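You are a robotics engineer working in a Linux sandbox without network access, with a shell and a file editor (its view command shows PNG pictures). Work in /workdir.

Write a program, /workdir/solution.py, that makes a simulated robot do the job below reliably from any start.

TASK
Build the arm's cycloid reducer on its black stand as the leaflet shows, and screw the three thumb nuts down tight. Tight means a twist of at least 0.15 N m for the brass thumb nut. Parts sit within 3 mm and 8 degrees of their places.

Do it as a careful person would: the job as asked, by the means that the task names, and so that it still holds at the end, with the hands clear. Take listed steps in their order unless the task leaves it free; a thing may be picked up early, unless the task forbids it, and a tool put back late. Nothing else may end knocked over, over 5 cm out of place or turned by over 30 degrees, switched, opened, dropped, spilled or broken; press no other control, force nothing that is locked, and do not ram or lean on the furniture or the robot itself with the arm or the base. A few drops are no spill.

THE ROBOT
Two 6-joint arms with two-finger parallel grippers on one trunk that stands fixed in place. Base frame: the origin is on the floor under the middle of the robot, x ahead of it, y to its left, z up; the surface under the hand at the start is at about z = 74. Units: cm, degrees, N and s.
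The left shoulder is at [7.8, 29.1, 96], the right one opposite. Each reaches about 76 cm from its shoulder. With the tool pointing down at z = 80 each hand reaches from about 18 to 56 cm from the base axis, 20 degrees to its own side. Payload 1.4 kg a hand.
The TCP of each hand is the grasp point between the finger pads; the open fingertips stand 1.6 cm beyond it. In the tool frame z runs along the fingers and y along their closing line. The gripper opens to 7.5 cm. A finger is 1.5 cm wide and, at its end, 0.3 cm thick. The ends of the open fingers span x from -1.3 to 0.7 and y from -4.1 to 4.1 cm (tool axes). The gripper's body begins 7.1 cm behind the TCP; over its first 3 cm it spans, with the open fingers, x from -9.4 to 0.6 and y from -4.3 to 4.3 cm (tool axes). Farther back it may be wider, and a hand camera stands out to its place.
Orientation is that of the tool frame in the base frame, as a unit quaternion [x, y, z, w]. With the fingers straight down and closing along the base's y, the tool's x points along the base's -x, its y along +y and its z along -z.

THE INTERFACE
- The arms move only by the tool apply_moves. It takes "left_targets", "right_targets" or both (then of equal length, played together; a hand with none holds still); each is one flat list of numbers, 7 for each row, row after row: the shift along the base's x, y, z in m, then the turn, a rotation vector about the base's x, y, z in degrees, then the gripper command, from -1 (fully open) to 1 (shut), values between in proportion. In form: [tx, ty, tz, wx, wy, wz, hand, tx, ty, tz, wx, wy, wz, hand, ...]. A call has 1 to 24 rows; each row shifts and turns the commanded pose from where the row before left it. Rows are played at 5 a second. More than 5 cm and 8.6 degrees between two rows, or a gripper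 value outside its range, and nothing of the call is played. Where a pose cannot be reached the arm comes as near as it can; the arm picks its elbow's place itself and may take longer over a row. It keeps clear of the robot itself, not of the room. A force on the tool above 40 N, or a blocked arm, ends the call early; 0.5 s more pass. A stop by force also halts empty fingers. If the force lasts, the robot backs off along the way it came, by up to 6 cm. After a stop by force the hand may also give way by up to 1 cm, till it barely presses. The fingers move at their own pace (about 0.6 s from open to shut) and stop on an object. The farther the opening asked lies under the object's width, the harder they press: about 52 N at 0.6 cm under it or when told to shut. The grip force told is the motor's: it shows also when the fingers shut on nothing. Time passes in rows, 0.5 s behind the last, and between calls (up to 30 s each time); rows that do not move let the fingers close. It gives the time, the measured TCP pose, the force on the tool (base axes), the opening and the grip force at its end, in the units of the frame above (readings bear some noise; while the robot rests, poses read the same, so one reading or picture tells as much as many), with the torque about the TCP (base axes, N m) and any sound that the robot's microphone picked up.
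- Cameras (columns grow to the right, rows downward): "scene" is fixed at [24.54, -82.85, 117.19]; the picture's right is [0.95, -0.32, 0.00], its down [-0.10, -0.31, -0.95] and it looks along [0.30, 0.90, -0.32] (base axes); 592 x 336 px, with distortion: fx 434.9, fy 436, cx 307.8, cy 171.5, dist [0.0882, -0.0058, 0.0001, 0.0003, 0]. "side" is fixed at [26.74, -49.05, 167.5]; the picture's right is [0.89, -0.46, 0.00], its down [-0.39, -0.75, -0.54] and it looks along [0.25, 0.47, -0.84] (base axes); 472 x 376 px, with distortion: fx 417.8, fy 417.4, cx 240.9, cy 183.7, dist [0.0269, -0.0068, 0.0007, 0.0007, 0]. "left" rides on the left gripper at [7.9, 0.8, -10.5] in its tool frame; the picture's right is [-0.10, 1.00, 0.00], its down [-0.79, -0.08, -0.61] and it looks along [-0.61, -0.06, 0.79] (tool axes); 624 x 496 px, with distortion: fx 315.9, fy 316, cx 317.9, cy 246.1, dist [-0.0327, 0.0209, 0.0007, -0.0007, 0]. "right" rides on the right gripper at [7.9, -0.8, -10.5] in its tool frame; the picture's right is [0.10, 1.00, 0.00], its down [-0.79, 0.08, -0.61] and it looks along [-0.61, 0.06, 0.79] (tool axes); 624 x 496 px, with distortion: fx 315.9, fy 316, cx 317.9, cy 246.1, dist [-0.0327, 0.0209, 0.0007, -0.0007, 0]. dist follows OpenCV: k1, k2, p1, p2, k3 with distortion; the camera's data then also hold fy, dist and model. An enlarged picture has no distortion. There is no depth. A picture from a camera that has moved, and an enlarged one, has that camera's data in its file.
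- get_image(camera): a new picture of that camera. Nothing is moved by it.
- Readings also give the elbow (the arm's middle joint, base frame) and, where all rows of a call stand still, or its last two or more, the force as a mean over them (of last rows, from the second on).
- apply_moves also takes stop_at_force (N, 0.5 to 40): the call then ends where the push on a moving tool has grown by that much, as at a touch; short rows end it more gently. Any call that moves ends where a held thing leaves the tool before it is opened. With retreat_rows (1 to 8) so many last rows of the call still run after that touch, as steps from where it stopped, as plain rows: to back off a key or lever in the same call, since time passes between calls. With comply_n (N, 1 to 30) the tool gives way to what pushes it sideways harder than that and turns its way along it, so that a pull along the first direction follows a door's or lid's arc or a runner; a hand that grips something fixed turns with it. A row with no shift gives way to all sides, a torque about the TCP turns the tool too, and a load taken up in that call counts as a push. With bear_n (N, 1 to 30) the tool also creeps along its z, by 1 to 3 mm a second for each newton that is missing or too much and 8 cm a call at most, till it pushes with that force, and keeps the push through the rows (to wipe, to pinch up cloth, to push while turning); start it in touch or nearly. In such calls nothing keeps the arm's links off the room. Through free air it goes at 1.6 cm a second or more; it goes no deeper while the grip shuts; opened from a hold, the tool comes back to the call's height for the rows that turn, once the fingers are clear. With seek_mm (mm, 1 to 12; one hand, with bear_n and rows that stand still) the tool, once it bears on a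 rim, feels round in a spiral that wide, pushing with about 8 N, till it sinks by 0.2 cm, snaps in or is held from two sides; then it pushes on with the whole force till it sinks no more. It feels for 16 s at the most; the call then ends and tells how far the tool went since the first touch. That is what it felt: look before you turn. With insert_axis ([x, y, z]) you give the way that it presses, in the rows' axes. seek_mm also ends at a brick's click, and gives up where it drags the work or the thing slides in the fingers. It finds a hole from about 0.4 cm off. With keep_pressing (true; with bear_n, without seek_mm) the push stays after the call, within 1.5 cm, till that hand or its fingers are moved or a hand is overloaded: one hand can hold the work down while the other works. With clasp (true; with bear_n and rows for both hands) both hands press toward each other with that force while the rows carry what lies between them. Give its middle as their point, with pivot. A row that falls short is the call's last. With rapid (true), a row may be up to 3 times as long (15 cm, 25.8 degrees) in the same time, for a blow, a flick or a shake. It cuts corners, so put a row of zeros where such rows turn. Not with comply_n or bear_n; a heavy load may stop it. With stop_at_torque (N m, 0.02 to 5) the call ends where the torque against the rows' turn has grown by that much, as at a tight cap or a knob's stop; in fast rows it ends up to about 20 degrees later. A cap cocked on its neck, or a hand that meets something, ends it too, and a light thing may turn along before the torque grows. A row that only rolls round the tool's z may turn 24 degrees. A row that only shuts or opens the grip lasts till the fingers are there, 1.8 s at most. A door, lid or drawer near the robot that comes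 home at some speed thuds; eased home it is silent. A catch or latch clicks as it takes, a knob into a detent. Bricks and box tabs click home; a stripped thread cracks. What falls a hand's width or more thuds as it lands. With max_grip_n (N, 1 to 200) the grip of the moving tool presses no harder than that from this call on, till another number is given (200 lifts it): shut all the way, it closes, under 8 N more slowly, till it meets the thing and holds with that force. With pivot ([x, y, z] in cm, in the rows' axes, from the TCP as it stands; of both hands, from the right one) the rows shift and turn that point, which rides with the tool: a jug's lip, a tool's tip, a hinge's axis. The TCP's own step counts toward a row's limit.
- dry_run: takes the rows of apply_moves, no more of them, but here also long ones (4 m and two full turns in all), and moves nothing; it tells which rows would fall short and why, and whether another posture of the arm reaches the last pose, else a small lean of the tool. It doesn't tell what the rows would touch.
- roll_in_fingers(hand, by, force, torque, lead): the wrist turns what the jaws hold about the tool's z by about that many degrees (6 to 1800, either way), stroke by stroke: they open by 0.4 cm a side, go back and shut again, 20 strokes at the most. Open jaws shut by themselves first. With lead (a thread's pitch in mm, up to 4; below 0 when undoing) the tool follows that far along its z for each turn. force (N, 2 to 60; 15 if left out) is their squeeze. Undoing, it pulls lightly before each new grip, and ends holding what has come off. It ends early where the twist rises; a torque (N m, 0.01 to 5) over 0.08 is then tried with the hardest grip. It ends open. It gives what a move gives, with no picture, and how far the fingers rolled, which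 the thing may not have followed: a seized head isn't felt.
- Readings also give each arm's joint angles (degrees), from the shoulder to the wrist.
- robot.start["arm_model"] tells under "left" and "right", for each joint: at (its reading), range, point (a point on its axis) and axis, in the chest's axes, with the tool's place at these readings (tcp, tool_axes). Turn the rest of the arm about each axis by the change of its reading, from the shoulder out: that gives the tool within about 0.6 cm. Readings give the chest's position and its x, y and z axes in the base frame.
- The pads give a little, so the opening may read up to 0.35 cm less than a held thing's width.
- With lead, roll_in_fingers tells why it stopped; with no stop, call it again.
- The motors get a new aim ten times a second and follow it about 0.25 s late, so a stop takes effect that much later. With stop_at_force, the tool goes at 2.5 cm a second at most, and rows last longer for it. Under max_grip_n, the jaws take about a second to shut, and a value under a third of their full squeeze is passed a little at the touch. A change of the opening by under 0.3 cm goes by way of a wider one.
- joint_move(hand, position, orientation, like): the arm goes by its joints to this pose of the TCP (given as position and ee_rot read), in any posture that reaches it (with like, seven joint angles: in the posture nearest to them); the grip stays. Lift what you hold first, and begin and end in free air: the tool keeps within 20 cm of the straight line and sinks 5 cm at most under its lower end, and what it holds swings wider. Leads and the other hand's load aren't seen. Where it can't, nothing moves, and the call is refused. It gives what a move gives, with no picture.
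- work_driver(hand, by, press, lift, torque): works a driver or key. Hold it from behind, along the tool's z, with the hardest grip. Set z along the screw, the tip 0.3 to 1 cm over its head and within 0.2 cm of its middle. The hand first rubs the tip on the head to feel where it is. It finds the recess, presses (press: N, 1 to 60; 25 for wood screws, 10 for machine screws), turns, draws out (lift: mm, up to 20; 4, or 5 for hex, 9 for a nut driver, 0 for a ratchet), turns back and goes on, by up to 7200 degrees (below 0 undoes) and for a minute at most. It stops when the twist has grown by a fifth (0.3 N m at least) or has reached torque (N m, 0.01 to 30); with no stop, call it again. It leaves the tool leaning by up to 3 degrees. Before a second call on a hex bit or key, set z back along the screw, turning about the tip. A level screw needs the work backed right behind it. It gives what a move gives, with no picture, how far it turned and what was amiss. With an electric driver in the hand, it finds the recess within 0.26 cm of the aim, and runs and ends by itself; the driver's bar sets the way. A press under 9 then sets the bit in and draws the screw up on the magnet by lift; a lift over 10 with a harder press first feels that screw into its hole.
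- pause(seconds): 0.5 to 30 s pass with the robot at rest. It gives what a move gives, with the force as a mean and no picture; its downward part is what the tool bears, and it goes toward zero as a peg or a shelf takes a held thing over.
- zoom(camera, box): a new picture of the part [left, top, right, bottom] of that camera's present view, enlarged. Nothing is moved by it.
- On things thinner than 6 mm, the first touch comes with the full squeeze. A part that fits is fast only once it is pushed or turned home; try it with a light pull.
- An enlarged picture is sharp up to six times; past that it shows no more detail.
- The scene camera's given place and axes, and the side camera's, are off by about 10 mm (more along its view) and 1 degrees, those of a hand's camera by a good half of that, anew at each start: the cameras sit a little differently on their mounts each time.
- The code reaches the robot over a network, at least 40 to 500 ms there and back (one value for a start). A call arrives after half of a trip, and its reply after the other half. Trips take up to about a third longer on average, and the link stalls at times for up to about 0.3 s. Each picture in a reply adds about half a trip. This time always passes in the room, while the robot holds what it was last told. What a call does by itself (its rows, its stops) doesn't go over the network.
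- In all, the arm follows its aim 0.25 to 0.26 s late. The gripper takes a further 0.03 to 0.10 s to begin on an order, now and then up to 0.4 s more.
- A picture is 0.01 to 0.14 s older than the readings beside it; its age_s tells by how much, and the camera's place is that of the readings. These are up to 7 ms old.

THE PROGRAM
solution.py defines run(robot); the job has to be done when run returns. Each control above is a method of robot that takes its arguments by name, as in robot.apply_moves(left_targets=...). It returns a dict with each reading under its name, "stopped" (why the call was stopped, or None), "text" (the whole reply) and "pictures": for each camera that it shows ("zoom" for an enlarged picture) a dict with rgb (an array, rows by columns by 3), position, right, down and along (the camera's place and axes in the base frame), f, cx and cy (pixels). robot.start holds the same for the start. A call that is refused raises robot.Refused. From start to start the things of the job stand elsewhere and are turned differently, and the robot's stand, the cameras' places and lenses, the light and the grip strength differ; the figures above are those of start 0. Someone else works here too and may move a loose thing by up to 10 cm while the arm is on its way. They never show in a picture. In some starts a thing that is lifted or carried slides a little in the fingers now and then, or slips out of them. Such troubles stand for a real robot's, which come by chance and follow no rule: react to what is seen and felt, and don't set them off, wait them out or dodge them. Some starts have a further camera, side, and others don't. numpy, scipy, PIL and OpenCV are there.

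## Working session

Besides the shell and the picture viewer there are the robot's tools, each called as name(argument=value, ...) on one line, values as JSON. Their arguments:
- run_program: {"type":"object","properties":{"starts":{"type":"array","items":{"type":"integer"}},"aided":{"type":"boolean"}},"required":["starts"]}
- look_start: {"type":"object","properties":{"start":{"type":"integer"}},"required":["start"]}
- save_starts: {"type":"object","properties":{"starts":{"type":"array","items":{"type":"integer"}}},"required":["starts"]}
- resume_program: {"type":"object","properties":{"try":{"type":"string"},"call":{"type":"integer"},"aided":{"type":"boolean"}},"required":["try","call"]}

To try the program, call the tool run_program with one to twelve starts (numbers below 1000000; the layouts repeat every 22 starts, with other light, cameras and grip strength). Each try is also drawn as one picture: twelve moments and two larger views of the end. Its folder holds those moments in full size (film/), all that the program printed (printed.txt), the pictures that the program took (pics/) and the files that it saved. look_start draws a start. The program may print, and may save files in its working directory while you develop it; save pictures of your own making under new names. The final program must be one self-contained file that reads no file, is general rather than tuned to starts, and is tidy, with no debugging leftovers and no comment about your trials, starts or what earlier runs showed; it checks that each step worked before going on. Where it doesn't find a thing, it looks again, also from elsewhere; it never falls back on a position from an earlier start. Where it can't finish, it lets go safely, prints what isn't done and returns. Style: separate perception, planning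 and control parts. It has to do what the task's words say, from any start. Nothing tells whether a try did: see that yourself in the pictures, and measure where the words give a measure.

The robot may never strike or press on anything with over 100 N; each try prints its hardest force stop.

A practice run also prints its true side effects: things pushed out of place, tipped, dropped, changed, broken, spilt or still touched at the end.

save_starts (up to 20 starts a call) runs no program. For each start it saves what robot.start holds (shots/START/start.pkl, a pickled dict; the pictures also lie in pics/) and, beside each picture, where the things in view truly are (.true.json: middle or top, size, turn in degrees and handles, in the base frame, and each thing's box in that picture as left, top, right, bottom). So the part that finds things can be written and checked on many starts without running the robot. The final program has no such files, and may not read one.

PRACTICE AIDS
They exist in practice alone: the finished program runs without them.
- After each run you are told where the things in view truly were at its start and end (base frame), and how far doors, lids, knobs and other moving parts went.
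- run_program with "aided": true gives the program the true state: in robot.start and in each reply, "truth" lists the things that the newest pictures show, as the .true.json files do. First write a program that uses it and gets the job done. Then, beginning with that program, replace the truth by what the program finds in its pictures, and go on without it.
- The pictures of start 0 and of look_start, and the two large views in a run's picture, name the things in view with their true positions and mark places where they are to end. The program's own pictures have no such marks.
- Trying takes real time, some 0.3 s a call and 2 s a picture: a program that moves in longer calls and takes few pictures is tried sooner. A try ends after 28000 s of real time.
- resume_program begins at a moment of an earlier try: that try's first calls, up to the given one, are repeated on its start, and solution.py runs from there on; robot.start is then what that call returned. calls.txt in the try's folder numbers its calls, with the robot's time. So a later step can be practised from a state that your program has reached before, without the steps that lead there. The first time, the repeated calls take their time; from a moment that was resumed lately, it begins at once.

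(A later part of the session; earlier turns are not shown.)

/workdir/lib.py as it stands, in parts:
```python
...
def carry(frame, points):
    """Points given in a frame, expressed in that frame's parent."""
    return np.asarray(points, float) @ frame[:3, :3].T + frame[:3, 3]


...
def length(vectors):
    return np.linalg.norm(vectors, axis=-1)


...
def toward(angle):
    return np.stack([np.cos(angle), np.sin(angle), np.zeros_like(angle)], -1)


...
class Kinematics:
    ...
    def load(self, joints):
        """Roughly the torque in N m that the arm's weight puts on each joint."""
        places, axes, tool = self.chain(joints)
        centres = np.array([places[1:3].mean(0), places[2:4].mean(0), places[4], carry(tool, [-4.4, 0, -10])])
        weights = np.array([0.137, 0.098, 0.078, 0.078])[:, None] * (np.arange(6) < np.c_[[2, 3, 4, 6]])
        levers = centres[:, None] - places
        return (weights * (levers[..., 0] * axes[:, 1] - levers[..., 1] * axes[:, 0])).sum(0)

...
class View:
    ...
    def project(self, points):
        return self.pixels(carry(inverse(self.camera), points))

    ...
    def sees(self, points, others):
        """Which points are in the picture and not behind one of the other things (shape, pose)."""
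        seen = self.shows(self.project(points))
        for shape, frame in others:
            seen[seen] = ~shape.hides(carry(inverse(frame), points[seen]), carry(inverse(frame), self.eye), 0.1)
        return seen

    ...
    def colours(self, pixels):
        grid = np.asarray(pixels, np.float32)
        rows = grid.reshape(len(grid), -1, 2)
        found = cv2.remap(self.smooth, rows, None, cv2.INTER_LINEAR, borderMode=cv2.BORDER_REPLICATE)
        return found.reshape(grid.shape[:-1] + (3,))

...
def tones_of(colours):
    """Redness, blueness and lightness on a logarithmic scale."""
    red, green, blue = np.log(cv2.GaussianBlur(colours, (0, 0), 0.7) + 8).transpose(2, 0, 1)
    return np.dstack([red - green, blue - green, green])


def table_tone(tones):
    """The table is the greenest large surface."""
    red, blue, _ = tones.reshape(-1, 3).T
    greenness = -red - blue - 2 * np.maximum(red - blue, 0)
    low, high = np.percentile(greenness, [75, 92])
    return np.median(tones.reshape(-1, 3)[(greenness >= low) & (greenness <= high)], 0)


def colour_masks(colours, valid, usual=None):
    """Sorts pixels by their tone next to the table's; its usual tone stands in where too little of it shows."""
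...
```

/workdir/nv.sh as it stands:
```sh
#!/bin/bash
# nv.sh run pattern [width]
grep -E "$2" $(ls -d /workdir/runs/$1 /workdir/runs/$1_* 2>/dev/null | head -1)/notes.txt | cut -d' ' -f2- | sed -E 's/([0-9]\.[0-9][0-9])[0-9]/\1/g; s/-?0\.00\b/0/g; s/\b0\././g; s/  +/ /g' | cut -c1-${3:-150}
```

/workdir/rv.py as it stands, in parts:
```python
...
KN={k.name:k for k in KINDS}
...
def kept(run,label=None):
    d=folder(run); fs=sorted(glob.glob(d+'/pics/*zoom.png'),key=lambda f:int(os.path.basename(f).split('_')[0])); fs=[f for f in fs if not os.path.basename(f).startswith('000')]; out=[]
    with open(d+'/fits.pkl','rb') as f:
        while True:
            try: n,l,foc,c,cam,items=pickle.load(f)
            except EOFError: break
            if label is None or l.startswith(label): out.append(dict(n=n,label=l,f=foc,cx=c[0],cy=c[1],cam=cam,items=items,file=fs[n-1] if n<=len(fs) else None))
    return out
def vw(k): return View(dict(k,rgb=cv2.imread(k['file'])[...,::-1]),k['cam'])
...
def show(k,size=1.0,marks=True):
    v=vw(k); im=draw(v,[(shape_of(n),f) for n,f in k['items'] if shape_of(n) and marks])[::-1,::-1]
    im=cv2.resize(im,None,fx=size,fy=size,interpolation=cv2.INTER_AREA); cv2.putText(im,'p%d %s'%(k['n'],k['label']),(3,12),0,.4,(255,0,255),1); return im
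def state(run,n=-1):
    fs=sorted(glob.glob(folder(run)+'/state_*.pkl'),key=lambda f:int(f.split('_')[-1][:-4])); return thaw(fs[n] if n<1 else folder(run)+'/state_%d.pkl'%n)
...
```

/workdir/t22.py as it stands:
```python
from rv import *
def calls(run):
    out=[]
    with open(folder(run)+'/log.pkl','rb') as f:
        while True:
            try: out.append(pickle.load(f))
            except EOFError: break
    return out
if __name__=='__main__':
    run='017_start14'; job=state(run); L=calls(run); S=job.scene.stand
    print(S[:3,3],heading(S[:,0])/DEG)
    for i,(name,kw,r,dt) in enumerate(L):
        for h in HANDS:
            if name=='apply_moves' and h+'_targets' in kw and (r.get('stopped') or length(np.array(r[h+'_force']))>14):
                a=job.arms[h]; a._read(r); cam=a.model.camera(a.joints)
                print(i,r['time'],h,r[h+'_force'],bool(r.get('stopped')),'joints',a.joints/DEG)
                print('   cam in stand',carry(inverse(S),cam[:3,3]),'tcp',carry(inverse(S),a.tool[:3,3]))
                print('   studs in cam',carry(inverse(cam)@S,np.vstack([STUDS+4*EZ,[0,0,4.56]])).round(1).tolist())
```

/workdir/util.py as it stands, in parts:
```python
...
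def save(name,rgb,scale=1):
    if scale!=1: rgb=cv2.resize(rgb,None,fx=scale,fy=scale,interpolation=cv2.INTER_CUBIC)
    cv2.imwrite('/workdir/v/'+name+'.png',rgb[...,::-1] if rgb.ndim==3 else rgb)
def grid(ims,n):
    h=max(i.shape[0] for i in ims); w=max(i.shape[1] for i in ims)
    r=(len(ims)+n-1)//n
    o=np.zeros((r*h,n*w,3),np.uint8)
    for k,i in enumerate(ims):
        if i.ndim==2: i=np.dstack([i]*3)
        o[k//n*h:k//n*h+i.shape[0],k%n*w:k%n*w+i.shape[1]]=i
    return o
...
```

```bash
cd /workdir; ./nv.sh 017_start7 ' p(5[89]|6[0-9]|7[1-7]) ' 150 | grep -E 'load|line|sunk|lowered|jiggle|press|gear'; ./nv.sh 017_start7 'shaft' 250;  python rv.py 017_start7 58,61,62,69,71,76 0.6
```

```text
p58 t264 load eccentric cam .79 82 (-.03 0 -.08) (-.01 .03 .15)
p59 t269 line eccentric cam gap 1.29 miss (.53 .23) twist (-.01 -.01 -.29)
p60 t270 line eccentric cam gap .30 miss (.04 .03) twist (.07 -.30 .12)
p61 t272 sunk .77 F (-4.9 -2.2 .5)
p61 t274 press 3 miss (-.03 .04 .85) F (5.4 2.6 11.9) lag (.13 2.1 2.07 -3.23 .11 -.21)
p61 t277 jiggle 2 went (0 -.08 .06) F (-.8 -.4 4.2)
p61 t281 jiggle 3 went (.02 0 -.01) F (.5 .3 5.4)
p61 t284 jiggle 6 went (.03 -.03 -.02) F (-.3 .1 6.8)
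p61 t284 lowered .88
p62 t286 line eccentric cam gap .63 miss (.17 .13) twist (-.04 .21 -.04)
p63 t288 line eccentric cam gap .60 miss (.04 0) twist (-.36 .47 .10)
p64 t290 sunk .63 F (-2.5 -1.6 1.1)
p64 t291 press 3 miss (0 .06 .83) F (5.1 2.2 12.8) lag (.14 1.65 2.62 -3.68 -.03 .31)
p64 t295 jiggle 2 went (-.01 -.07 .10) F (.2 .2 4.6)
p64 t298 jiggle 3 went (0 .05 0) F (1.1 .7 4.5)
p64 t302 jiggle 6 went (.01 -.01 -.03) F (-1 -1.2 6.9)
p64 t302 lowered .88
p65 t303 line eccentric cam gap .56 miss (.03 0) twist (-.18 .49 -.04)
p66 t305 sunk .62 F (-3.8 -1.3 .8)
p66 t307 press 3 miss (0 .01 .85) F (4.4 2.5 11.6) lag (.06 1.84 2.41 -3.52 -.03 .31)
p66 t310 jiggle 2 went (-.08 0 .08) F (-5.6 -1.6 4.1)
p66 t314 jiggle 3 went (.01 -.01 0) F (-4.7 -1.4 4.4)
p66 t317 jiggle 6 went (.05 .12 -.04) F (.6 -.4 8.7)
p66 t317 lowered .88
p67 t319 line eccentric cam gap .56 miss (.20 .03) twist (-.04 -.02 -.03)
p68 t321 line eccentric cam gap .52 miss (-.01 -.03) twist (-.12 .53 .42)
p69 t322 sunk .46 F (-.1 -.2 2)
p69 t325 press 3 miss (-.07 0 .85) F (3.7 2.2 11.7) lag (-.01 2.21 1.90 -3.11 .27 -.35)
p69 t328 jiggle 2 went (-.05 -.01 .10) F (.2 -.7 4)
p69 t331 jiggle 3 went (0 0 -.01) F (1.1 .1 3.9)
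p69 t335 jiggle 6 went (.04 -.02 -.03) F (.6 -1.1 6.5)
p69 t335 lowered .90
p69 t345 press .50 miss (-.12 .03 .28) F (-6.1 3.5 1.7) lag (.34 1.18 -.31 -1.39 .45 .49)
p71 t355 load eccentric cam .83 82 (.04 0 0) (0 .15 .16)
p72 t359 line eccentric cam gap 1.43 miss (.56 .24) twist (.11 -.24 .12)
p73 t361 line eccentric cam gap .34 miss (.11 -.12) twist (.1 -.21 -.28)
p74 t363 line eccentric cam gap .34 miss (.03 -.11) twist (.52 .08 -.13)
p75 t365 line eccentric cam gap .33 miss (0 0) twist (.85 .17 -.06)
p76 t367 sunk .69 F (-1.6 -1.3 1.7)
p76 t369 press 3 miss (-.08 -.08 .87) F (0 1.1 14.5) lag (-.13 2.56 2.10 -2.83 .29 -.06)
p76 t372 jiggle 2 went (.06 -.01 -.46) F (-3.8 -1.3 .6)
p76 t375 jiggle 3 went (.01 .03 -.41) F (-3 -1.2 2.8)
p76 t375 lowered -.01
p77 t378 gear .85 (.02 -.18 -.02) -82.06 -87.62 -22.20
p56 t254 shaft [[-89.46 [.75 .68]] [-89.27 [.75 .68]] [109.57 [.34 .21]] [-87.92 [.68 .72]] [-161.22 [.21 .55]] [-148.92 [.25 .52]]]
```

View /workdir/v/a.png

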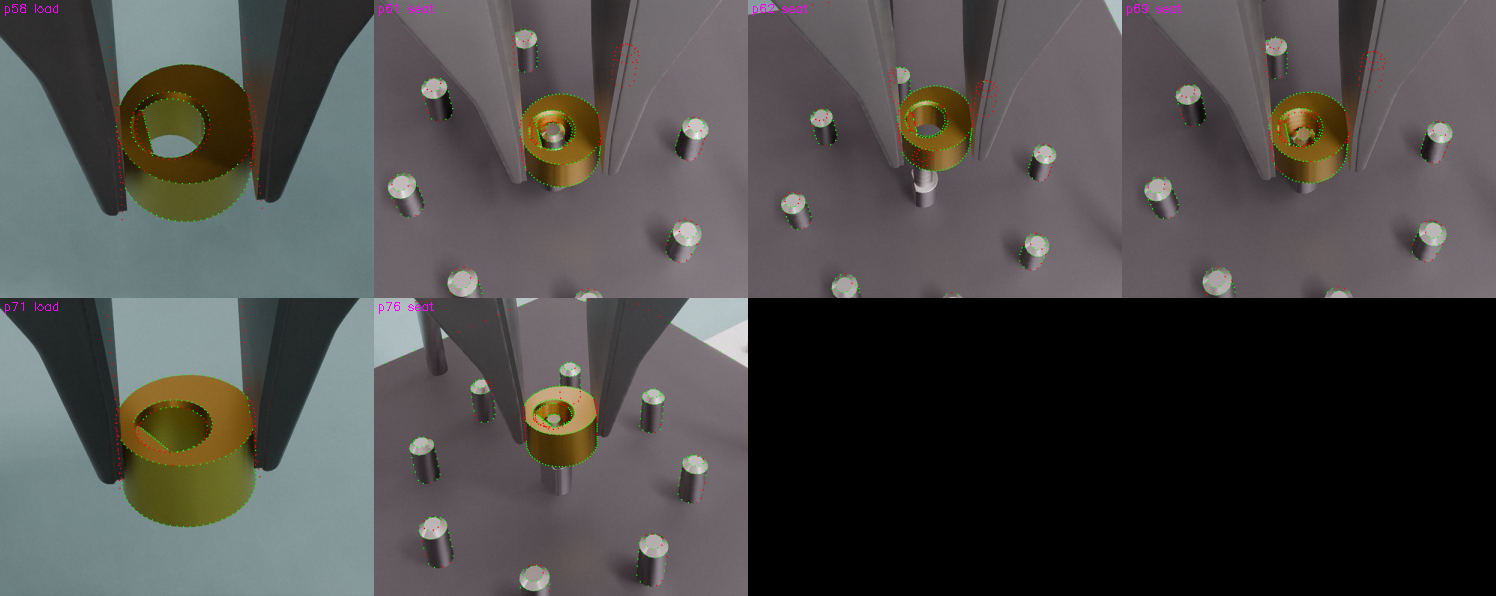

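```bash
cd /workdir; cat > t25.py <<'E'
import glob,sys,re,collections
# per kind: sequence of events in each insertion attempt
seqs=collections.defaultdict(list)
for d in sorted(glob.glob('runs/%s_*'%sys.argv[1])):
    kind=None; cur=''
    for l in open(d+'/notes.txt'):
        w=l.split()
        if len(w)<4: continue
        t=w[3]
        if t=='line': kind=l.split(' gap')[0].split()[-1] if 'bearing' not in l else w[5]; cur+='l'
        elif t=='sunk': cur+='S' if float(w[4])>.25 else 's'
        elif t=='jiggle': cur+='j'
        elif t=='lowered': cur+='+' if float(w[4])<=.18 else '-'
        elif t=='fitted' and cur: cur+='f'
        elif t=='SETBACK' and cur: cur+='!'
        elif t=='checkpoint' and cur: seqs[kind].append(re.sub('l+',lambda m:str(len(m.group())),cur)); cur=''
for k,v in seqs.items():
    c=collections.Counter(re.sub(r'^\d+','',x) for x in v)
    print(k,len(v),'lines %.1f'%(sum(int(re.match(r'\d*',x).group() or 0) for x in v)/len(v)),c.most_common())
E
python t25.py 017; ./nv.sh 017_start9 'SETBACK|set down|pick|gripped|plan' 150 | head -48
```

```text
cam 15 lines 2.8 [('S+f', 6), ('Sjj+f', 5), ('!', 1), ('Sj+f', 1), ('Sjjj-2Sjjj-1Sjjj-2Sjjj-!', 1), ('sjs10!', 1)]
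red 12 lines 3.2 [('S+f', 12)]
disc 12 lines 4.8 [('S+f', 9), ('!', 2), ('Sj+f', 1)]
roller 95 lines 3.2 [('sjS+f', 33), ('S+f', 27), ('sjs2sjs2sjs2sjs!', 3), ('sjs2sjs3sjs1sjs!', 2), ('!', 2), ('sjS+fjfjf!', 2), ('sjs3S+f', 1), ('sjs2S+f', 1), ('Sj+f', 1), ('sjs3sjs3sjs2sjs!', 1), ('sjs3sjs2sjs2sjs!', 1), ('Sjjj-1Sjjj-2sjSjjj-2sjSjjj-!', 1), ('Sjjj-5sjs2sjs4Sjjj-!', 1), ('sjs2sjs5sjs4sjs!', 1), ('sjs1sjs3sjs4sjs!', 1), ('sj!', 1), ('sjs2sjS+f', 1), ('Sjjj-2sjSjjj-2Sjjj-2Sjjj-!', 1), ('sjs2sjs2sjs4sjs!', 1), ('sjSjjj-1sjSjjj-3sjs2sjSjjj-!', 1), ('sjs2sjSjjj-2sjSjjj-3sjs!', 1), ('sjs2sjs3sjs2sjSjjj-!', 1), ('sjs2sjs2sjs1sjs!', 1), ('sjs1sjs2sjs2sjs!', 1), ('Sj+fjf', 1), ('sjSj+f', 1), ('sjS+fjf', 1), ('sjs2sjS+fjfjf!', 1), ('sjs2sjs3sjs2sjs!', 1), ('sjs4sjs2sjs3sjs!', 1), ('sjs3sjs7sjs2sjs!', 1), ('sjS+f!', 1)]
flange 8 lines 4.5 [('S+f', 5), ('sjs6sjS+f', 1), ('Sjjj-2Sjjj-3Sjjj-2sjSjjj-!', 1), ('Sjjj-2Sjjj-2Sjjj-2Sjjj+f', 1)]
black 7 lines 4.4 [('S+f', 6), ('sjS+f', 1)]
spacer 19 lines 2.8 [('sjS+f', 8), ('S+f', 7), ('!', 4)]
cover 4 lines 4.8 [('S+f', 3), ('sjS+f', 1)]
nut 12 lines 3.8 [('S+f', 7), ('sjS+f', 4), ('sjs4S+f', 1)]
p50 t212 plan eccentric cam [[right .73 False] [left 3.27 False] [None inf False]] [[left 2.02] [right .03]]
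p51 t218 pick eccentric cam right moved (.67 -.17 0) -28.13 joints (32.2 31.69 28.80 18.28 -15.61 47.50)
p51 t218 plan eccentric cam [[right 1.32 False] [left 4.90 False] [None inf False]] [[left 2.02] [right .03]]
p52 t222 pick eccentric cam right moved (-.06 -.54 0) -26.67 joints (31.88 34.20 23.84 26.63 -19.04 67.33)
p52 t222 plan eccentric cam [[right 2.04 False] [left 29.31 False] [None inf False]] [[left 2.02] [right .03]]
p53 t226 pick eccentric cam right moved (-.42 -.39 0) -26.30 joints (31.37 36.83 18.88 38.40 -20.22 95.10)
p53 t226 plan eccentric cam [[right 3.36 False] [right 4.14 True] [right 4.15 True]] [[left 2.02] [right .03]]
p54 t232 pick eccentric cam right moved (0 .06 0) 11.45 joints (33.20 36.72 19.56 39.34 -24.05 97.93)
p54 t238 gripped 1.50 (.31 0 1.91)
p91 t301 SETBACK the eccentric cam cannot be lined up
p91 t309 set down (33.03 1.81 73.95) .33
p91 t312 plan eccentric cam [[right .57 False] [left 2.82 False] [None inf False]] [[left 2.02] [right .03]]
p92 t316 pick eccentric cam right moved (-.13 -.40 1) -46.12 joints (51.22 41.18 11.33 25.47 -15.00 44.88)
p92 t316 plan eccentric cam [[right 1.56 False] [left 4.04 False] [None inf False]] [[left 2.02] [right .03]]
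p93 t320 pick eccentric cam right moved (.01 -.16 0) -49.08 joints (51.68 43.55 3.49 43.29 -20.28 84.44)
p93 t320 plan eccentric cam [[left 3.62 True] [left 3.82 True] [left 3.83 True]] [[left 2.02] [right .03]]
p94 t331 pick eccentric cam left moved (-.04 .03 0) -5.32 joints (2.88 37.33 17.45 26.92 3.90 -31.30)
p94 t337 gripped 1.60 (.07 -.08 1.79)
p95 t347 set down (29.39 -4.34 74.08) .43
p95 t349 plan eccentric cam [[right .27 False] [right 4.37 False] [left 7.20 False]] [[left 2.02] [right .03]]
p96 t362 pick eccentric cam right moved (.08 .88 0) .15 joints (46.51 28.66 34.98 8.91 5.51 -17.01)
p96 t366 gripped 1.57 (.57 -.07 1.98)
p103 t392 plan small red bearing [[right .06 False] [left 2.48 False] [None inf False]] [[left 2.00] [right .03]]
p104 t397 pick small red bearing right moved (-.40 .28 1) 0 joints (61.05 61.97 -28.49 37.98 .61 -3.41)
p104 t403 gripped 2.50 (.18 -.10 1.85)
p111 t420 plan lobed disc [[left 56.17 False] [left 60.77 True] [left 61.08 True]] [[left 2.47] [right .03]]
p112 t434 pick lobed disc left moved (-.35 .08 0) .14 joints (-21.10 86.97 -62.19 7.18 -13.95 10.11)
p112 t440 SETBACK the fingers do not get down to the lobed disc
p112 t441 plan lobed disc [[left 20.47 True] [left 20.52 True] [left 20.59 True]] [[left 2.74] [right .03]]
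p113 t446 pick lobed disc left moved (.39 .05 0) .25 joints (-21.31 89.15 -68.16 12.95 -13.39 10.33)
p113 t451 gripped 4.99 (.49 .07 2.47)
p113 t451 SETBACK the fingers missed the lobed disc
p113 t452 plan lobed disc [[left 59.02 False] [left 64.20 True] [left 64.22 True]] [[left 3.08] [right .03]]
p114 t457 pick lobed disc left moved (-.63 .23 0) -11.21 joints (-21.05 86.66 -61.54 6.80 -13.66 9.92)
p114 t457 SETBACK a pose is out of reach
p114 t460 plan lobed disc [[left 12.71 True] [left 12.98 True] [left 13.07 True]] [[left 3.36] [right .03]]
p115 t464 pick lobed disc left moved (-.04 -.55 0) -.15 joints (-24.20 88.56 -68.16 14.85 1.16 .33)
p115 t464 SETBACK a pose is out of reach
p115 t466 plan lobed disc [[left 21.37 True] [left 21.87 True] [left 21.89 True]] [[left 3.85] [right .03]]
p116 t471 pick lobed disc left moved (.45 -.23 0) .05 joints (-24.71 84.63 -58.65 7.28 1.52 .23)
p116 t475 gripped 4.99 (.62 -.02 2.37)
p116 t475 SETBACK the fingers missed the lobed disc
p116 t476 plan lobed disc [[left 26.43 True] [left 26.94 True] [left 26.96 True]] [[left 4.21] [right .03]]
p117 t481 pick lobed disc left moved (-.46 .32 0) 12.53 joints (-24.74 89.71 -69.13 12.68 1.60 .18)
p117 t481 plan lobed disc [[left 22.88 True] [left 23.06 True] [left 23.06 True]] [[left 4.21] [right .03]]
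p118 t489 pick lobed disc left moved (.05 .43 0) .08 joints (-21.88 86.02 -61.63 9.35 -11.71 9.16)
p118 t495 gripped 4.99 (.47 .05 2.32)
p118 t495 SETBACK the fingers missed the lobed disc
```

```bash
cd /workdir; ./nv.sh 017_start1 'SETBACK|set down|(pick|gripped|plan|inspect) (white|ecc)|strays .* \[\[' 170 | head -40;  ./nv.sh 017_start1 'scan.*white' 330 | sed -E 's/\[(bronze|brass|cover|large|small|lobed|output|ecc)[^]]*\]//g' | head -20; ./nv.sh 017_start1 'scan' 30 | wc -l
```

```text
p52 t223 plan eccentric cam [[right .36 False] [right .43 False] [left 4.76 False]] [[left .57] [right .05]]
p53 t237 inspect eccentric cam 0 121 (30.74 -6.32 73.45) (.71 .22)
p53 t237 SETBACK the eccentric cam is not where it was
p53 t239 plan eccentric cam [[right .66 False] [left 6.53 False] [left 7.23 False]] [[left .57] [right .05]]
p54 t242 inspect eccentric cam .63 121 (30.52 -16.58 74.30) (-.14 -.11)
p54 t242 pick eccentric cam right moved (.23 .68 0) -29.39 joints (26.08 15.99 56.17 -8.08 9.33 -20.20)
p54 t242 plan eccentric cam [[right .19 False] [left 1.74 False] [left 6.53 False]] [[left .57] [right .05]]
p55 t247 inspect eccentric cam .64 121 (30.49 -16.60 74.23) (-.01 .01)
p55 t247 pick eccentric cam right moved (-.06 -.15 0) -53.31 joints (28.80 17.42 53.39 -5.82 3.24 -6.48)
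p55 t247 plan eccentric cam [[left .78 False] [right .92 False] [left 6.53 False]] [[left .57] [right .05]]
p56 t260 inspect eccentric cam .49 121 (30.62 -17.64 74.39) (-.08 .61)
p56 t260 pick eccentric cam left moved (.13 -1.71 0) -127.67 joints (-61.20 51.89 -6.36 13.68 -.62 .76)
p56 t260 plan eccentric cam [[right 3.66 False] [right 4.20 True] [right 4.26 True]] [[left .57] [right .05]]
p57 t279 inspect eccentric cam .53 121 (30.23 -17.71 74.32) (.14 .33)
p57 t279 pick eccentric cam right moved (-.41 .12 0) .85 joints (33.33 24.32 40.79 24.76 -23.91 93.75)
p60 t294 SETBACK a pose is out of reach
p60 t305 set down (42.22 -51.71 74.06) .10
p60 t308 plan eccentric cam [[right .76 False] [left 7.09 False] [right 77.02 False]] [[left .57] [right .05]]
p61 t312 inspect eccentric cam .13 121 (41.86 -52.17 74.24) (-.13 .34)
p61 t312 SETBACK the eccentric cam is not where it was
p61 t314 plan eccentric cam [[left 4.37 True] [left 4.44 True] [left 4.53 True]] [[left .57] [right .42]]
p62 t328 inspect eccentric cam .69 121 (47.75 13.22 73.95) (.33 -.08)
p62 t328 pick eccentric cam left moved (-.16 -.10 0) -9.64 joints (-20.49 56.71 -19.11 45.76 1.46 -11.39)
p63 t341 set down (30.09 1.23 75.38) .39
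p63 t344 plan eccentric cam [[right 1.05 False] [left 4.33 False] [None inf False]] [[left .57] [right .42]]
p64 t357 inspect eccentric cam .70 121 (29.91 .92 74.18) (-.01 -.20)
p64 t357 pick eccentric cam right moved (-.03 -.14 0) -1.33 joints (53.01 32.20 29.46 -.68 -.33 1.44)
p64 t362 SETBACK the fingers do not get down to the eccentric cam
p64 t363 plan eccentric cam [[right 2.48 False] [left 5.52 False] [None inf False]] [[left .57] [right .50]]
p65 t366 inspect eccentric cam .67 121 (30.05 .79 74.18) (.09 -.26)
p65 t366 pick eccentric cam right moved (.13 -.14 0) -.14 joints (52.94 32.94 27.35 2.70 -.68 2.67)
p121 t581 SETBACK the bronze roller is not where it was
p136 t653 set down (27.9 6.50 74.34) 1.61
p145 t713 set down (37.97 4.73 74.26) 3.12
p188 t909 plan white spacer [[right 1.03 False] [right 1.03 False] [None inf False]] [[left 3.44] [right .80]]
p189 t918 inspect white spacer .62 224 (56.31 -26.23 73.99) (.04 .31)
p189 t918 pick white spacer right moved (-.08 .01 0) 0 joints (4.41 47.58 .93 8.33 1.92 -3.19)
p203 t983 plan white spacer [[right .11 False] [None inf False] [left inf False]] [[left .03] [right .06]]
p204 t993 inspect white spacer .64 231 (40.86 -50.79 74.16) (.46 .69)
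p204 t993 pick white spacer right moved (.19 -.11 0) 0 joints (-30.16 35.45 21.17 8.44 -1.16 4.48)
p22 t80 scan (34.8 -4.8 74) [  [white spacer (29.78 -7.91 74.21) .55 False]]
p23 t85 scan (49.2 -22 74) [   [white spacer (56.36 -26.20 74.05) .62 False]  ]
p26 t100 scan (33.2 -20.4 74) [  [white spacer (29.6 -8.15 74.16) .61 False]  [white spacer (30.04 -17.08 74.11) .58 False]  [bronze roller (34.48
p28 t111 scan (47.6 -35.2 74) [    [white spacer (56.18 -26.24 74.07) .63 False]  [bronze roll
p29 t116 scan (67.2 -28.8 74) [ [white spacer (80.89 -39.67 73.71) .49 True]  ]
p39 t169 scan (63.2 -40.4 74) [ [white spacer (81.52 -38.43 73.52) .54 True]]
p40 t175 scan (24.4 -18.4 74) [[white spacer (29.67 -8.08 74.04) .65 False] [white spacer (30.13 -17.04 73.99) .61 False]  ]
p170 t820 scan (34.8 -4.8 74) [[white spacer (30.86 -1.46 74.17) .58 False]]
p173 t838 scan (48.4 -22 74) [   [white spacer (56.33 -26.24 74.08) .64 False]]
p178 t859 scan (35.2 -38 74) [[white spacer (40.85 -50.80 74.11) .61 False]]
p181 t874 scan (62.8 -21.6 74) [  [white spacer (56.66 -26.01 74.17) .58 False] ]
p183 t884 scan (44 -50.8 74) [[white spacer (40.94 -50.82 74.24) .57 False]]
p184 t887 scan (29.2 -47.6 74) [[white spacer (40.74 -50.75 74.10) .65 False]]
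p209 t1022 scan (39.2 -6 74) [[white spacer (30.80 -1.80 74.24) .59 False]]
p223 t1106 scan (34.4 1.2 74) [[white spacer (30.78 -1.62 74.23) .58 False]]
p226 t1124 scan (32.4 -8.4 74) [[white spacer (30.89 -1.48 74.21) .58 False]]
p232 t1159 scan (35.6 -10 74) [[white spacer (30.88 -1.56 74.15) .60 False]]
p235 t1179 scan (29.2 4.4 74) [[white spacer (30.84 -1.52 74.21) .60 False]]
p238 t1193 scan (26.4 -14.8 74) [[white spacer (30.69 -1.75 73.95) .66 False]]
p245 t1231 scan (64.8 -46.8 74) [[white spacer (80.87 -35.99 74.50) .53 True] ]
396
```

```bash
cd /workdir; python - <<'E'
from rv import *
ims=[]
for run,ns in (('017_start1',(22,26,53,54,57,61,209,223)),('017_start9',(51,54,55,92))):
    ks={k['n']:k for k in kept(run) if k['n'] in ns}
    ims+=[show(k,.6,k['label']!='scan' and k['n']!=51) for k in ks.values()]
save('a',grid(ims,4))
E
./nv.sh 017_start1 'scan.*ecc' 600 | grep -oE '^p[0-9]+|\[ecc[^]]*\]' | tr '\n' ' ' | cut -c1-1500; echo;  ./nv.sh 017_start9 'scan.*ecc' 600 | grep -oE '^p[0-9]+|\[ecc[^]]*\]' | tr '\n' ' ' | cut -c1-1000
```

```text
p24 [eccentric cam (48.02 13.41 74.07) .81 False] p27 [eccentric cam (48.14 13.48 73.70) .85 False] p30 [eccentric cam (30.26 -7.58 73.47) .70 False] [eccentric cam (30.64 -16.99 73.65) .70 False] p31 [eccentric cam (30.60 -16.44 73.18) .65 False] p33 [eccentric cam (47.79 13.36 73.64) .84 False] p47 [eccentric cam (47.82 13.26 73.94) .79 False] p176 [eccentric cam (31.30 -1.17 73.45) .70 False] p357 [eccentric cam (31.26 -1.24 73.60) .70 False] 

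p29 [eccentric cam (37.05 -11.97 73.57) .73 False] p33 [eccentric cam (43.09 31.41 73.83) .84 False] p35 [eccentric cam (43.17 31.14 73.69) .86 False] p46 [eccentric cam (42.84 31.42 73.75) .82 False] 
```

View /workdir/v/a.png

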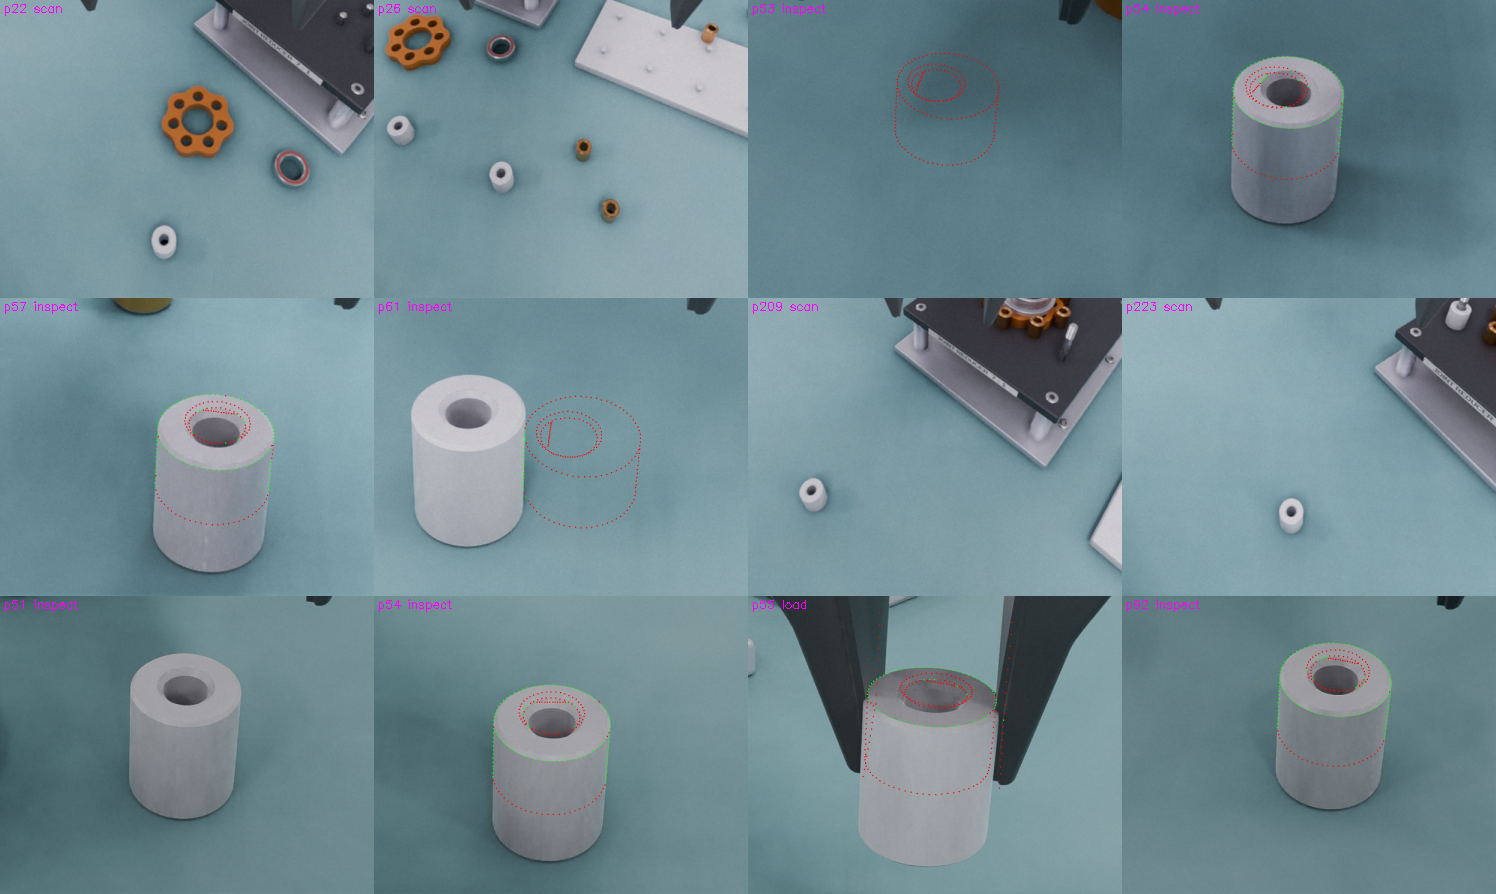

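```bash
cd /workdir; python - <<'E'
from rv import *
ims=[]
for run,ns in (('017_start1',(30,31,176)),('017_start9',(29,))):
    job=state(run)
    for k in kept(run,'scan'):
        if k['n'] in ns:
            v=vw(k); ims.append(show(k,.6,False))
            for h in HANDS:
                m=colour_masks(v.smooth,np.ones(v.rgb.shape[:2],bool),job.scout.tones[h])
            o=np.zeros_like(v.rgb)
            for n,c in dict(table=(0,120,0),warm=(255,120,0),blue=(0,0,255),white=(255,255,255),dark=(60,60,60)).items(): o[m[n]]=c
            ims.append(cv2.resize(o[::-1,::-1],None,fx=.6,fy=.6)); print(k['n'],table_tone(tones_of(v.smooth)),job.scout.tones)
            for n,f in k['items']:
                if 'cam' in n: print('  ',tones_of(v.colours(v.project(carry(f,.65*toward(np.arange(8.))+EZ))[None]))[0].mean(0))
save('a',grid(ims,4))
E
```

```text
30 [-0.309  0.082  4.831] {'left': array([-0.206,  0.057,  5.089], dtype=float32), 'right': array([-0.204,  0.052,  5.082], dtype=float32)}
   [0.01  0.039 5.277]
   [0.008 0.037 5.304]
31 [-0.294  0.078  4.848] {'left': array([-0.206,  0.057,  5.089], dtype=float32), 'right': array([-0.204,  0.052,  5.082], dtype=float32)}
   [0.011 0.049 5.125]
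176 [-0.31   0.084  4.857] {'left': array([-0.206,  0.057,  5.089], dtype=float32), 'right': array([-0.204,  0.052,  5.082], dtype=float32)}
   [0.009 0.037 5.321]
29 [-0.308  0.048  4.764] {'left': array([-0.214,  0.057,  5.151], dtype=float32), 'right': array([-0.194,  0.029,  5.073], dtype=float32)}
   [-0.     0.022  5.246]
```

View /workdir/v/a.png

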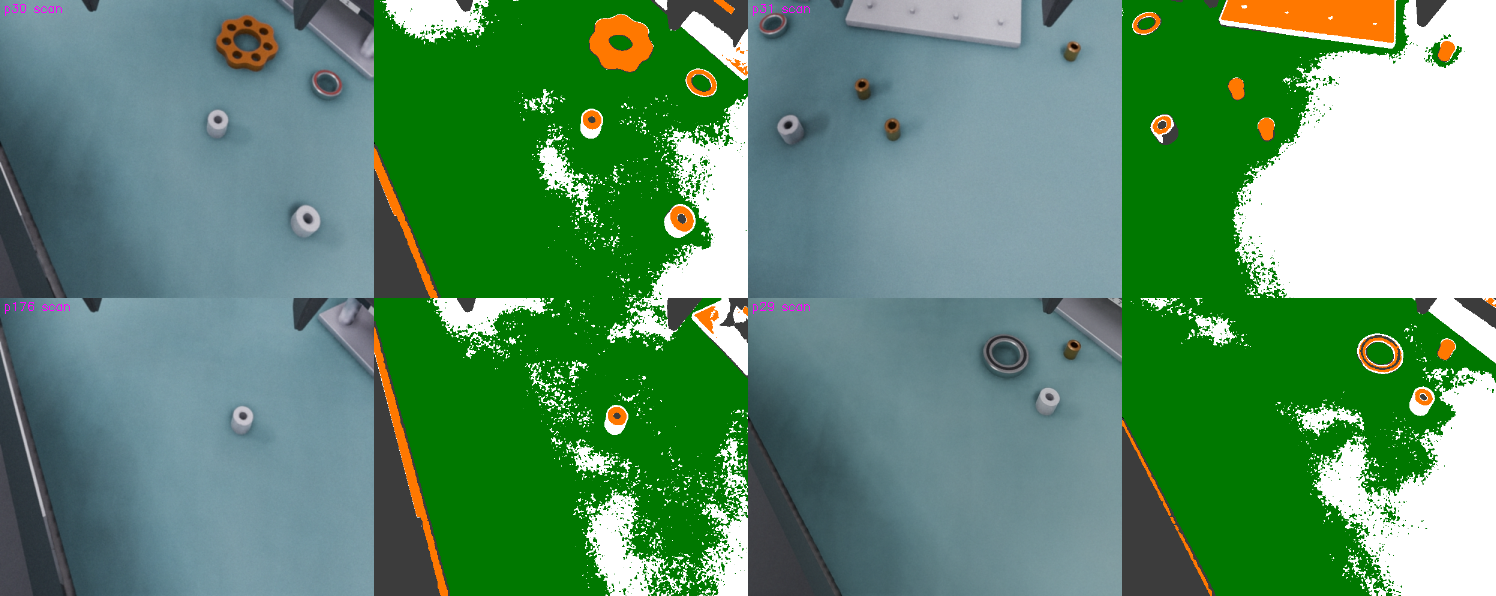

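```bash
cd /workdir; cat > t26.py <<'E'
from t22 import *
import collections
def tone(v,P): 
    c=np.log(v.colours(v.project(P)[None])[0]+8); return np.c_[c[:,0]-c[:,1],c[:,2]-c[:,1],c[:,1]]
D={}
for d in sorted(glob.glob('runs/017_*'))+sorted(glob.glob('runs/014_*')):
    run=os.path.basename(d); L=[c for c in calls(run)[1:] if c[2].get('pictures')]; job=state(run); S=job.scene.stand
    for k in kept(run):
        if k['label'] not in('sighting','scan','inspect') or k['n']>260: continue
        h=L[k['n']-1][1]['camera']; R=D.setdefault((run,h),collections.defaultdict(list)); v=vw(k)
        if k['label']=='sighting':
            F=k['items'][0][1]; P=carry(F,5*toward(np.arange(24)*.26)); R['plate'].append(np.median(tone(v,P[v.sees(P,())]),0))
            P=carry(F,PINS+1.21*EZ); R['pin'].append(np.median(tone(v,P[v.sees(P,())]),0))
            R['usual']=[job.scout.tones[h]] if hasattr(job.scout,'tones') else [np.zeros(3)]
        else:
            for n,f in k['items']:
                if n in KN and f[2,2]>.9 and length(f[:3,3]-S[:3,3])<45:
                    K=KN[n]; P=carry(f,np.mean(K.face)*toward(np.arange(12)*.52)+EZ*K.height); R[n].append(np.median(tone(v,P),0))
                    if f[2,3]<74.5: P=carry(f,(K.radius+2.5)*toward(np.arange(12)*.52)); R['table'].append(np.median(tone(v,P),0))
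pickle.dump({k:dict(v) for k,v in D.items()},open('tones.pkl','wb'))
for key,R in D.items():
    f=lambda n:np.median(R[n],0)[:2].round(2) if R[n] else None
    print(key[0][9:],key[1][0],'plate',np.median(R['plate'],0).round(2),np.std(R['plate'],0)[:2].round(2),'pin',f('pin'),'spacer',f('white spacer'),'usual',f('usual'),'table red',np.percentile(np.array(R['table'])[:,0],[2,50,90]).round(2) if R['table'] else '')
E
python t26.py
```

```text
0 l plate [0.04 0.13 4.49] [0. 0.] pin [0.04 0.05] spacer [0.03 0.05] usual [-0.12  0.05] table red [-0.16 -0.13 -0.12]
0 r plate [0.05 0.12 4.4 ] [0. 0.] pin [0.05 0.04] spacer [0.03 0.03] usual [-0.12  0.04] table red [-0.19 -0.13 -0.1 ]
1 l plate [-0.02  0.13  4.19] [0. 0.] pin [0.   0.05] spacer [-0.01  0.03] usual [-0.21  0.06] table red [-0.23 -0.2  -0.18]
1 r plate [0.01 0.12 4.1 ] [0. 0.] pin [0.02 0.04] spacer [0.01 0.03] usual [-0.2   0.05] table red [-0.29 -0.21 -0.18]
12 l plate [0.05 0.1  4.43] [0. 0.] pin [0.04 0.03] spacer [0.01 0.03] usual [-0.13  0.03] table red [-0.15 -0.13 -0.12]
12 r plate [0.06 0.08 4.43] [0.   0.01] pin [0.05 0.02] spacer [0.03 0.02] usual [-0.12  0.02] table red [-0.17 -0.14 -0.12]
14 l plate [0.04 0.11 4.24] [0.   0.01] pin [0.04 0.04] spacer [0.02 0.03] usual [-0.15  0.05] table red [-0.2  -0.17 -0.15]
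14 r plate [0.06 0.11 4.12] [0.   0.01] pin [0.05 0.04] spacer [0.04 0.04] usual [-0.14  0.05] table red [-0.23 -0.18 -0.14]
16 l plate [0.06 0.08 4.4 ] [0. 0.] pin [0.05 0.02] spacer [0.03 0.02] usual [-0.14  0.02] table red [-0.18 -0.14 -0.14]
16 r plate [0.04 0.1  4.31] [0.   0.01] pin [0.02 0.03] spacer [0.   0.04] usual [-0.17  0.04] table red [-0.24 -0.2  -0.14]
19 l plate [0.03 0.09 4.39] [0. 0.] pin [0.03 0.02] spacer [0.01 0.01] usual [-0.14  0.02] table red [-0.19 -0.15 -0.13]
19 r plate [0.08 0.07 4.14] [0. 0.] pin [ 0.08 -0.  ] spacer [ 0.07 -0.01] usual [-0.11  0.  ] table red [-0.21 -0.13 -0.11]
20 l plate [-0.01  0.1   4.31] [0. 0.] pin [-0.01  0.03] spacer [-0.03  0.02] usual [-0.18  0.03] table red [-0.23 -0.18 -0.16]
20 r plate [-0.    0.11  4.34] [0.   0.01] pin [-0.    0.04] spacer [-0.02  0.03] usual [-0.18  0.04] table red [-0.24 -0.2  -0.17]
4 l plate [0.12 0.02 4.3 ] [0. 0.] pin [ 0.09 -0.02] spacer [ 0.06 -0.01] usual [-0.1  -0.02] table red [-0.14 -0.11 -0.09]
4 r plate [0.14 0.01 4.06] [0. 0.] pin [ 0.11 -0.03] spacer [ 0.08 -0.03] usual [-0.11 -0.03] table red [-0.17 -0.12 -0.08]
6 l plate [0.08 0.04 4.4 ] [0.   0.01] pin [ 0.04 -0.  ] spacer None usual [-0.13  0.01] table red [-0.15 -0.14 -0.13]
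6 r plate [0.1  0.02 4.32] [0.   0.01] pin [ 0.07 -0.02] spacer [ 0.03 -0.01] usual [-0.12 -0.01] table red [-0.15 -0.12  0.02]
7 l plate [0.09 0.05 4.18] [0. 0.] pin [0.07 0.  ] spacer [0.03 0.01] usual [-0.13  0.01] table red [-0.24 -0.13 -0.11]
7 r plate [0.1  0.03 4.23] [0. 0.] pin [ 0.07 -0.  ] spacer [ 0.03 -0.  ] usual [-0.13 -0.  ] table red [-0.19 -0.13 -0.12]
8 l plate [0.03 0.13 4.27] [0. 0.] pin [0.04 0.04] spacer None usual [-0.16  0.05] table red [-0.17 -0.14 -0.14]
8 r plate [-0.    0.16  4.26] [0. 0.] pin [0.01 0.07] spacer [-0.01  0.06] usual [-0.18  0.08] table red [-0.25 -0.19 -0.17]
9 l plate [-0.02  0.11  4.27] [0. 0.] pin [-0.01  0.05] spacer None usual [-0.21  0.06] table red [-0.25 -0.21 -0.19]
9 r plate [-0.    0.09  4.17] [0. 0.] pin [0.01 0.02] spacer [-0.    0.02] usual [-0.19  0.03] table red [-0.27 -0.21 -0.17]
0 l plate [0.04 0.13 4.49] [0. 0.] pin [0.03 0.05] spacer [0.03 0.05] usual [-0.12  0.05] table red [-0.15 -0.12 -0.12]
0 r plate [0.05 0.12 4.4 ] [0. 0.] pin [0.05 0.04] spacer [0.03 0.03] usual [-0.12  0.04] table red [-0.19 -0.14 -0.1 ]
2 l plate [0.04 0.11 4.32] [0. 0.] pin [0.06 0.02] spacer [0.04 0.01] usual [-0.12  0.03] table red [-0.18 -0.12 -0.11]
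2 r plate [0.02 0.1  4.49] [0. 0.] pin [0.03 0.02] spacer None usual [-0.16  0.03] table red 
3 l plate [0.03 0.08 4.17] [0. 0.] pin [0.04 0.02] spacer [0.03 0.02] usual [-0.17  0.02] table red [-0.22 -0.19 -0.17]
3 r plate [0.01 0.09 4.12] [0.   0.01] pin [0.03 0.03] spacer [0.   0.03] usual [-0.22  0.03] table red [-0.29 -0.23 -0.12]
```

```bash
cd /workdir; python - <<'E'
import pickle,numpy as np,collections
np.set_printoptions(precision=2,suppress=True)
D=pickle.load(open('tones.pkl','rb')); A=collections.defaultdict(list)
for key,R in D.items():
    ref=np.median(R['pin'],0); ref[2]=R['usual'][0][2]
    for n,v in R.items():
        if len(v): A[n]+=list(np.array(v)-ref)
for n,v in A.items():
    v=np.array(v); P=lambda x:np.percentile(x,[1,10,50,90,99])
    print('%-20s'%n,len(v),'red',P(v[:,0]),'blue',P(v[:,1]),'r-b',P(v[:,0]-v[:,1]),'light',P(v[:,2]))
E
```

```text
plate                240 red [-0.02 -0.02  0.    0.03  0.04] blue [0.03 0.04 0.07 0.09 0.09] r-b [-0.11 -0.1  -0.07 -0.01  0.01] light [-1.05 -0.97 -0.86 -0.76 -0.66]
pin                  240 red [-0.01 -0.    0.    0.    0.01] blue [-0.01 -0.    0.    0.    0.01] r-b [-0.01 -0.    0.    0.    0.01] light [-0.21 -0.1  -0.04  0.03  0.12]
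usual                30 red [-0.24 -0.21 -0.19 -0.17 -0.15] blue [0.   0.   0.01 0.01 0.01] r-b [-0.25 -0.22 -0.2  -0.17 -0.16] light [0. 0. 0. 0. 0.]
cover                44 red [-0.6  -0.53 -0.43 -0.18 -0.13] blue [0.16 0.21 0.33 0.38 0.41] r-b [-1.01 -0.92 -0.76 -0.4  -0.29] light [-0.67 -0.45 -0.3  -0.23 -0.09]
table                1061 red [-0.31 -0.25 -0.2  -0.16 -0.01] blue [-0.01  0.    0.01  0.02  0.03] r-b [-0.33 -0.26 -0.21 -0.16 -0.  ] light [-0.26 -0.14 -0.02  0.09  0.18]
brass thumb nut      161 red [0.05 0.12 0.15 0.16 0.19] blue [-0.43 -0.37 -0.32 -0.26 -0.13] r-b [0.18 0.38 0.47 0.54 0.62] light [-0.35 -0.21 -0.12 -0.03  0.06]
eccentric cam        81 red [-0.33 -0.01  0.19  0.24  0.28] blue [-1.4  -0.96 -0.6   0.01  0.04] r-b [-0.36 -0.02  0.79  1.2   1.67] light [-0.76 -0.42 -0.17  0.11  0.22]
large black bearing  47 red [-0.02 -0.01  0.    0.04  0.04] blue [0.   0.02 0.04 0.07 0.08] r-b [-0.08 -0.07 -0.04  0.02  0.04] light [-1.38 -1.24 -1.03 -0.9  -0.81]
bronze roller        417 red [-0.    0.2   0.27  0.33  0.39] blue [-0.61 -0.49 -0.39 -0.27 -0.  ] r-b [0.02 0.47 0.66 0.82 0.99] light [-0.67 -0.45 -0.31 -0.19 -0.03]
white spacer         190 red [-0.05 -0.04 -0.02 -0.01  0.01] blue [-0.02 -0.01 -0.    0.01  0.02] r-b [-0.05 -0.04 -0.01 -0.    0.01] light [-0.23  0.04  0.17  0.27  0.36]
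output flange        39 red [-0.03 -0.02 -0.01 -0.    0.  ] blue [0.   0.01 0.02 0.02 0.03] r-b [-0.04 -0.04 -0.03 -0.02 -0.01] light [-0.12 -0.06  0.05  0.13  0.21]
lobed disc           62 red [0.12 0.38 0.46 0.57 0.62] blue [-1.58 -1.16 -0.63 -0.41 -0.16] r-b [0.28 0.81 1.08 1.76 2.16] light [-1.08 -0.94 -0.61 -0.41 -0.17]
small red bearing    44 red [0.33 0.44 0.57 0.93 0.98] blue [-0.25 -0.17 -0.07 -0.04 -0.01] r-b [0.37 0.48 0.64 1.12 1.18] light [-1.13 -0.95 -0.64 -0.45 -0.32]
```

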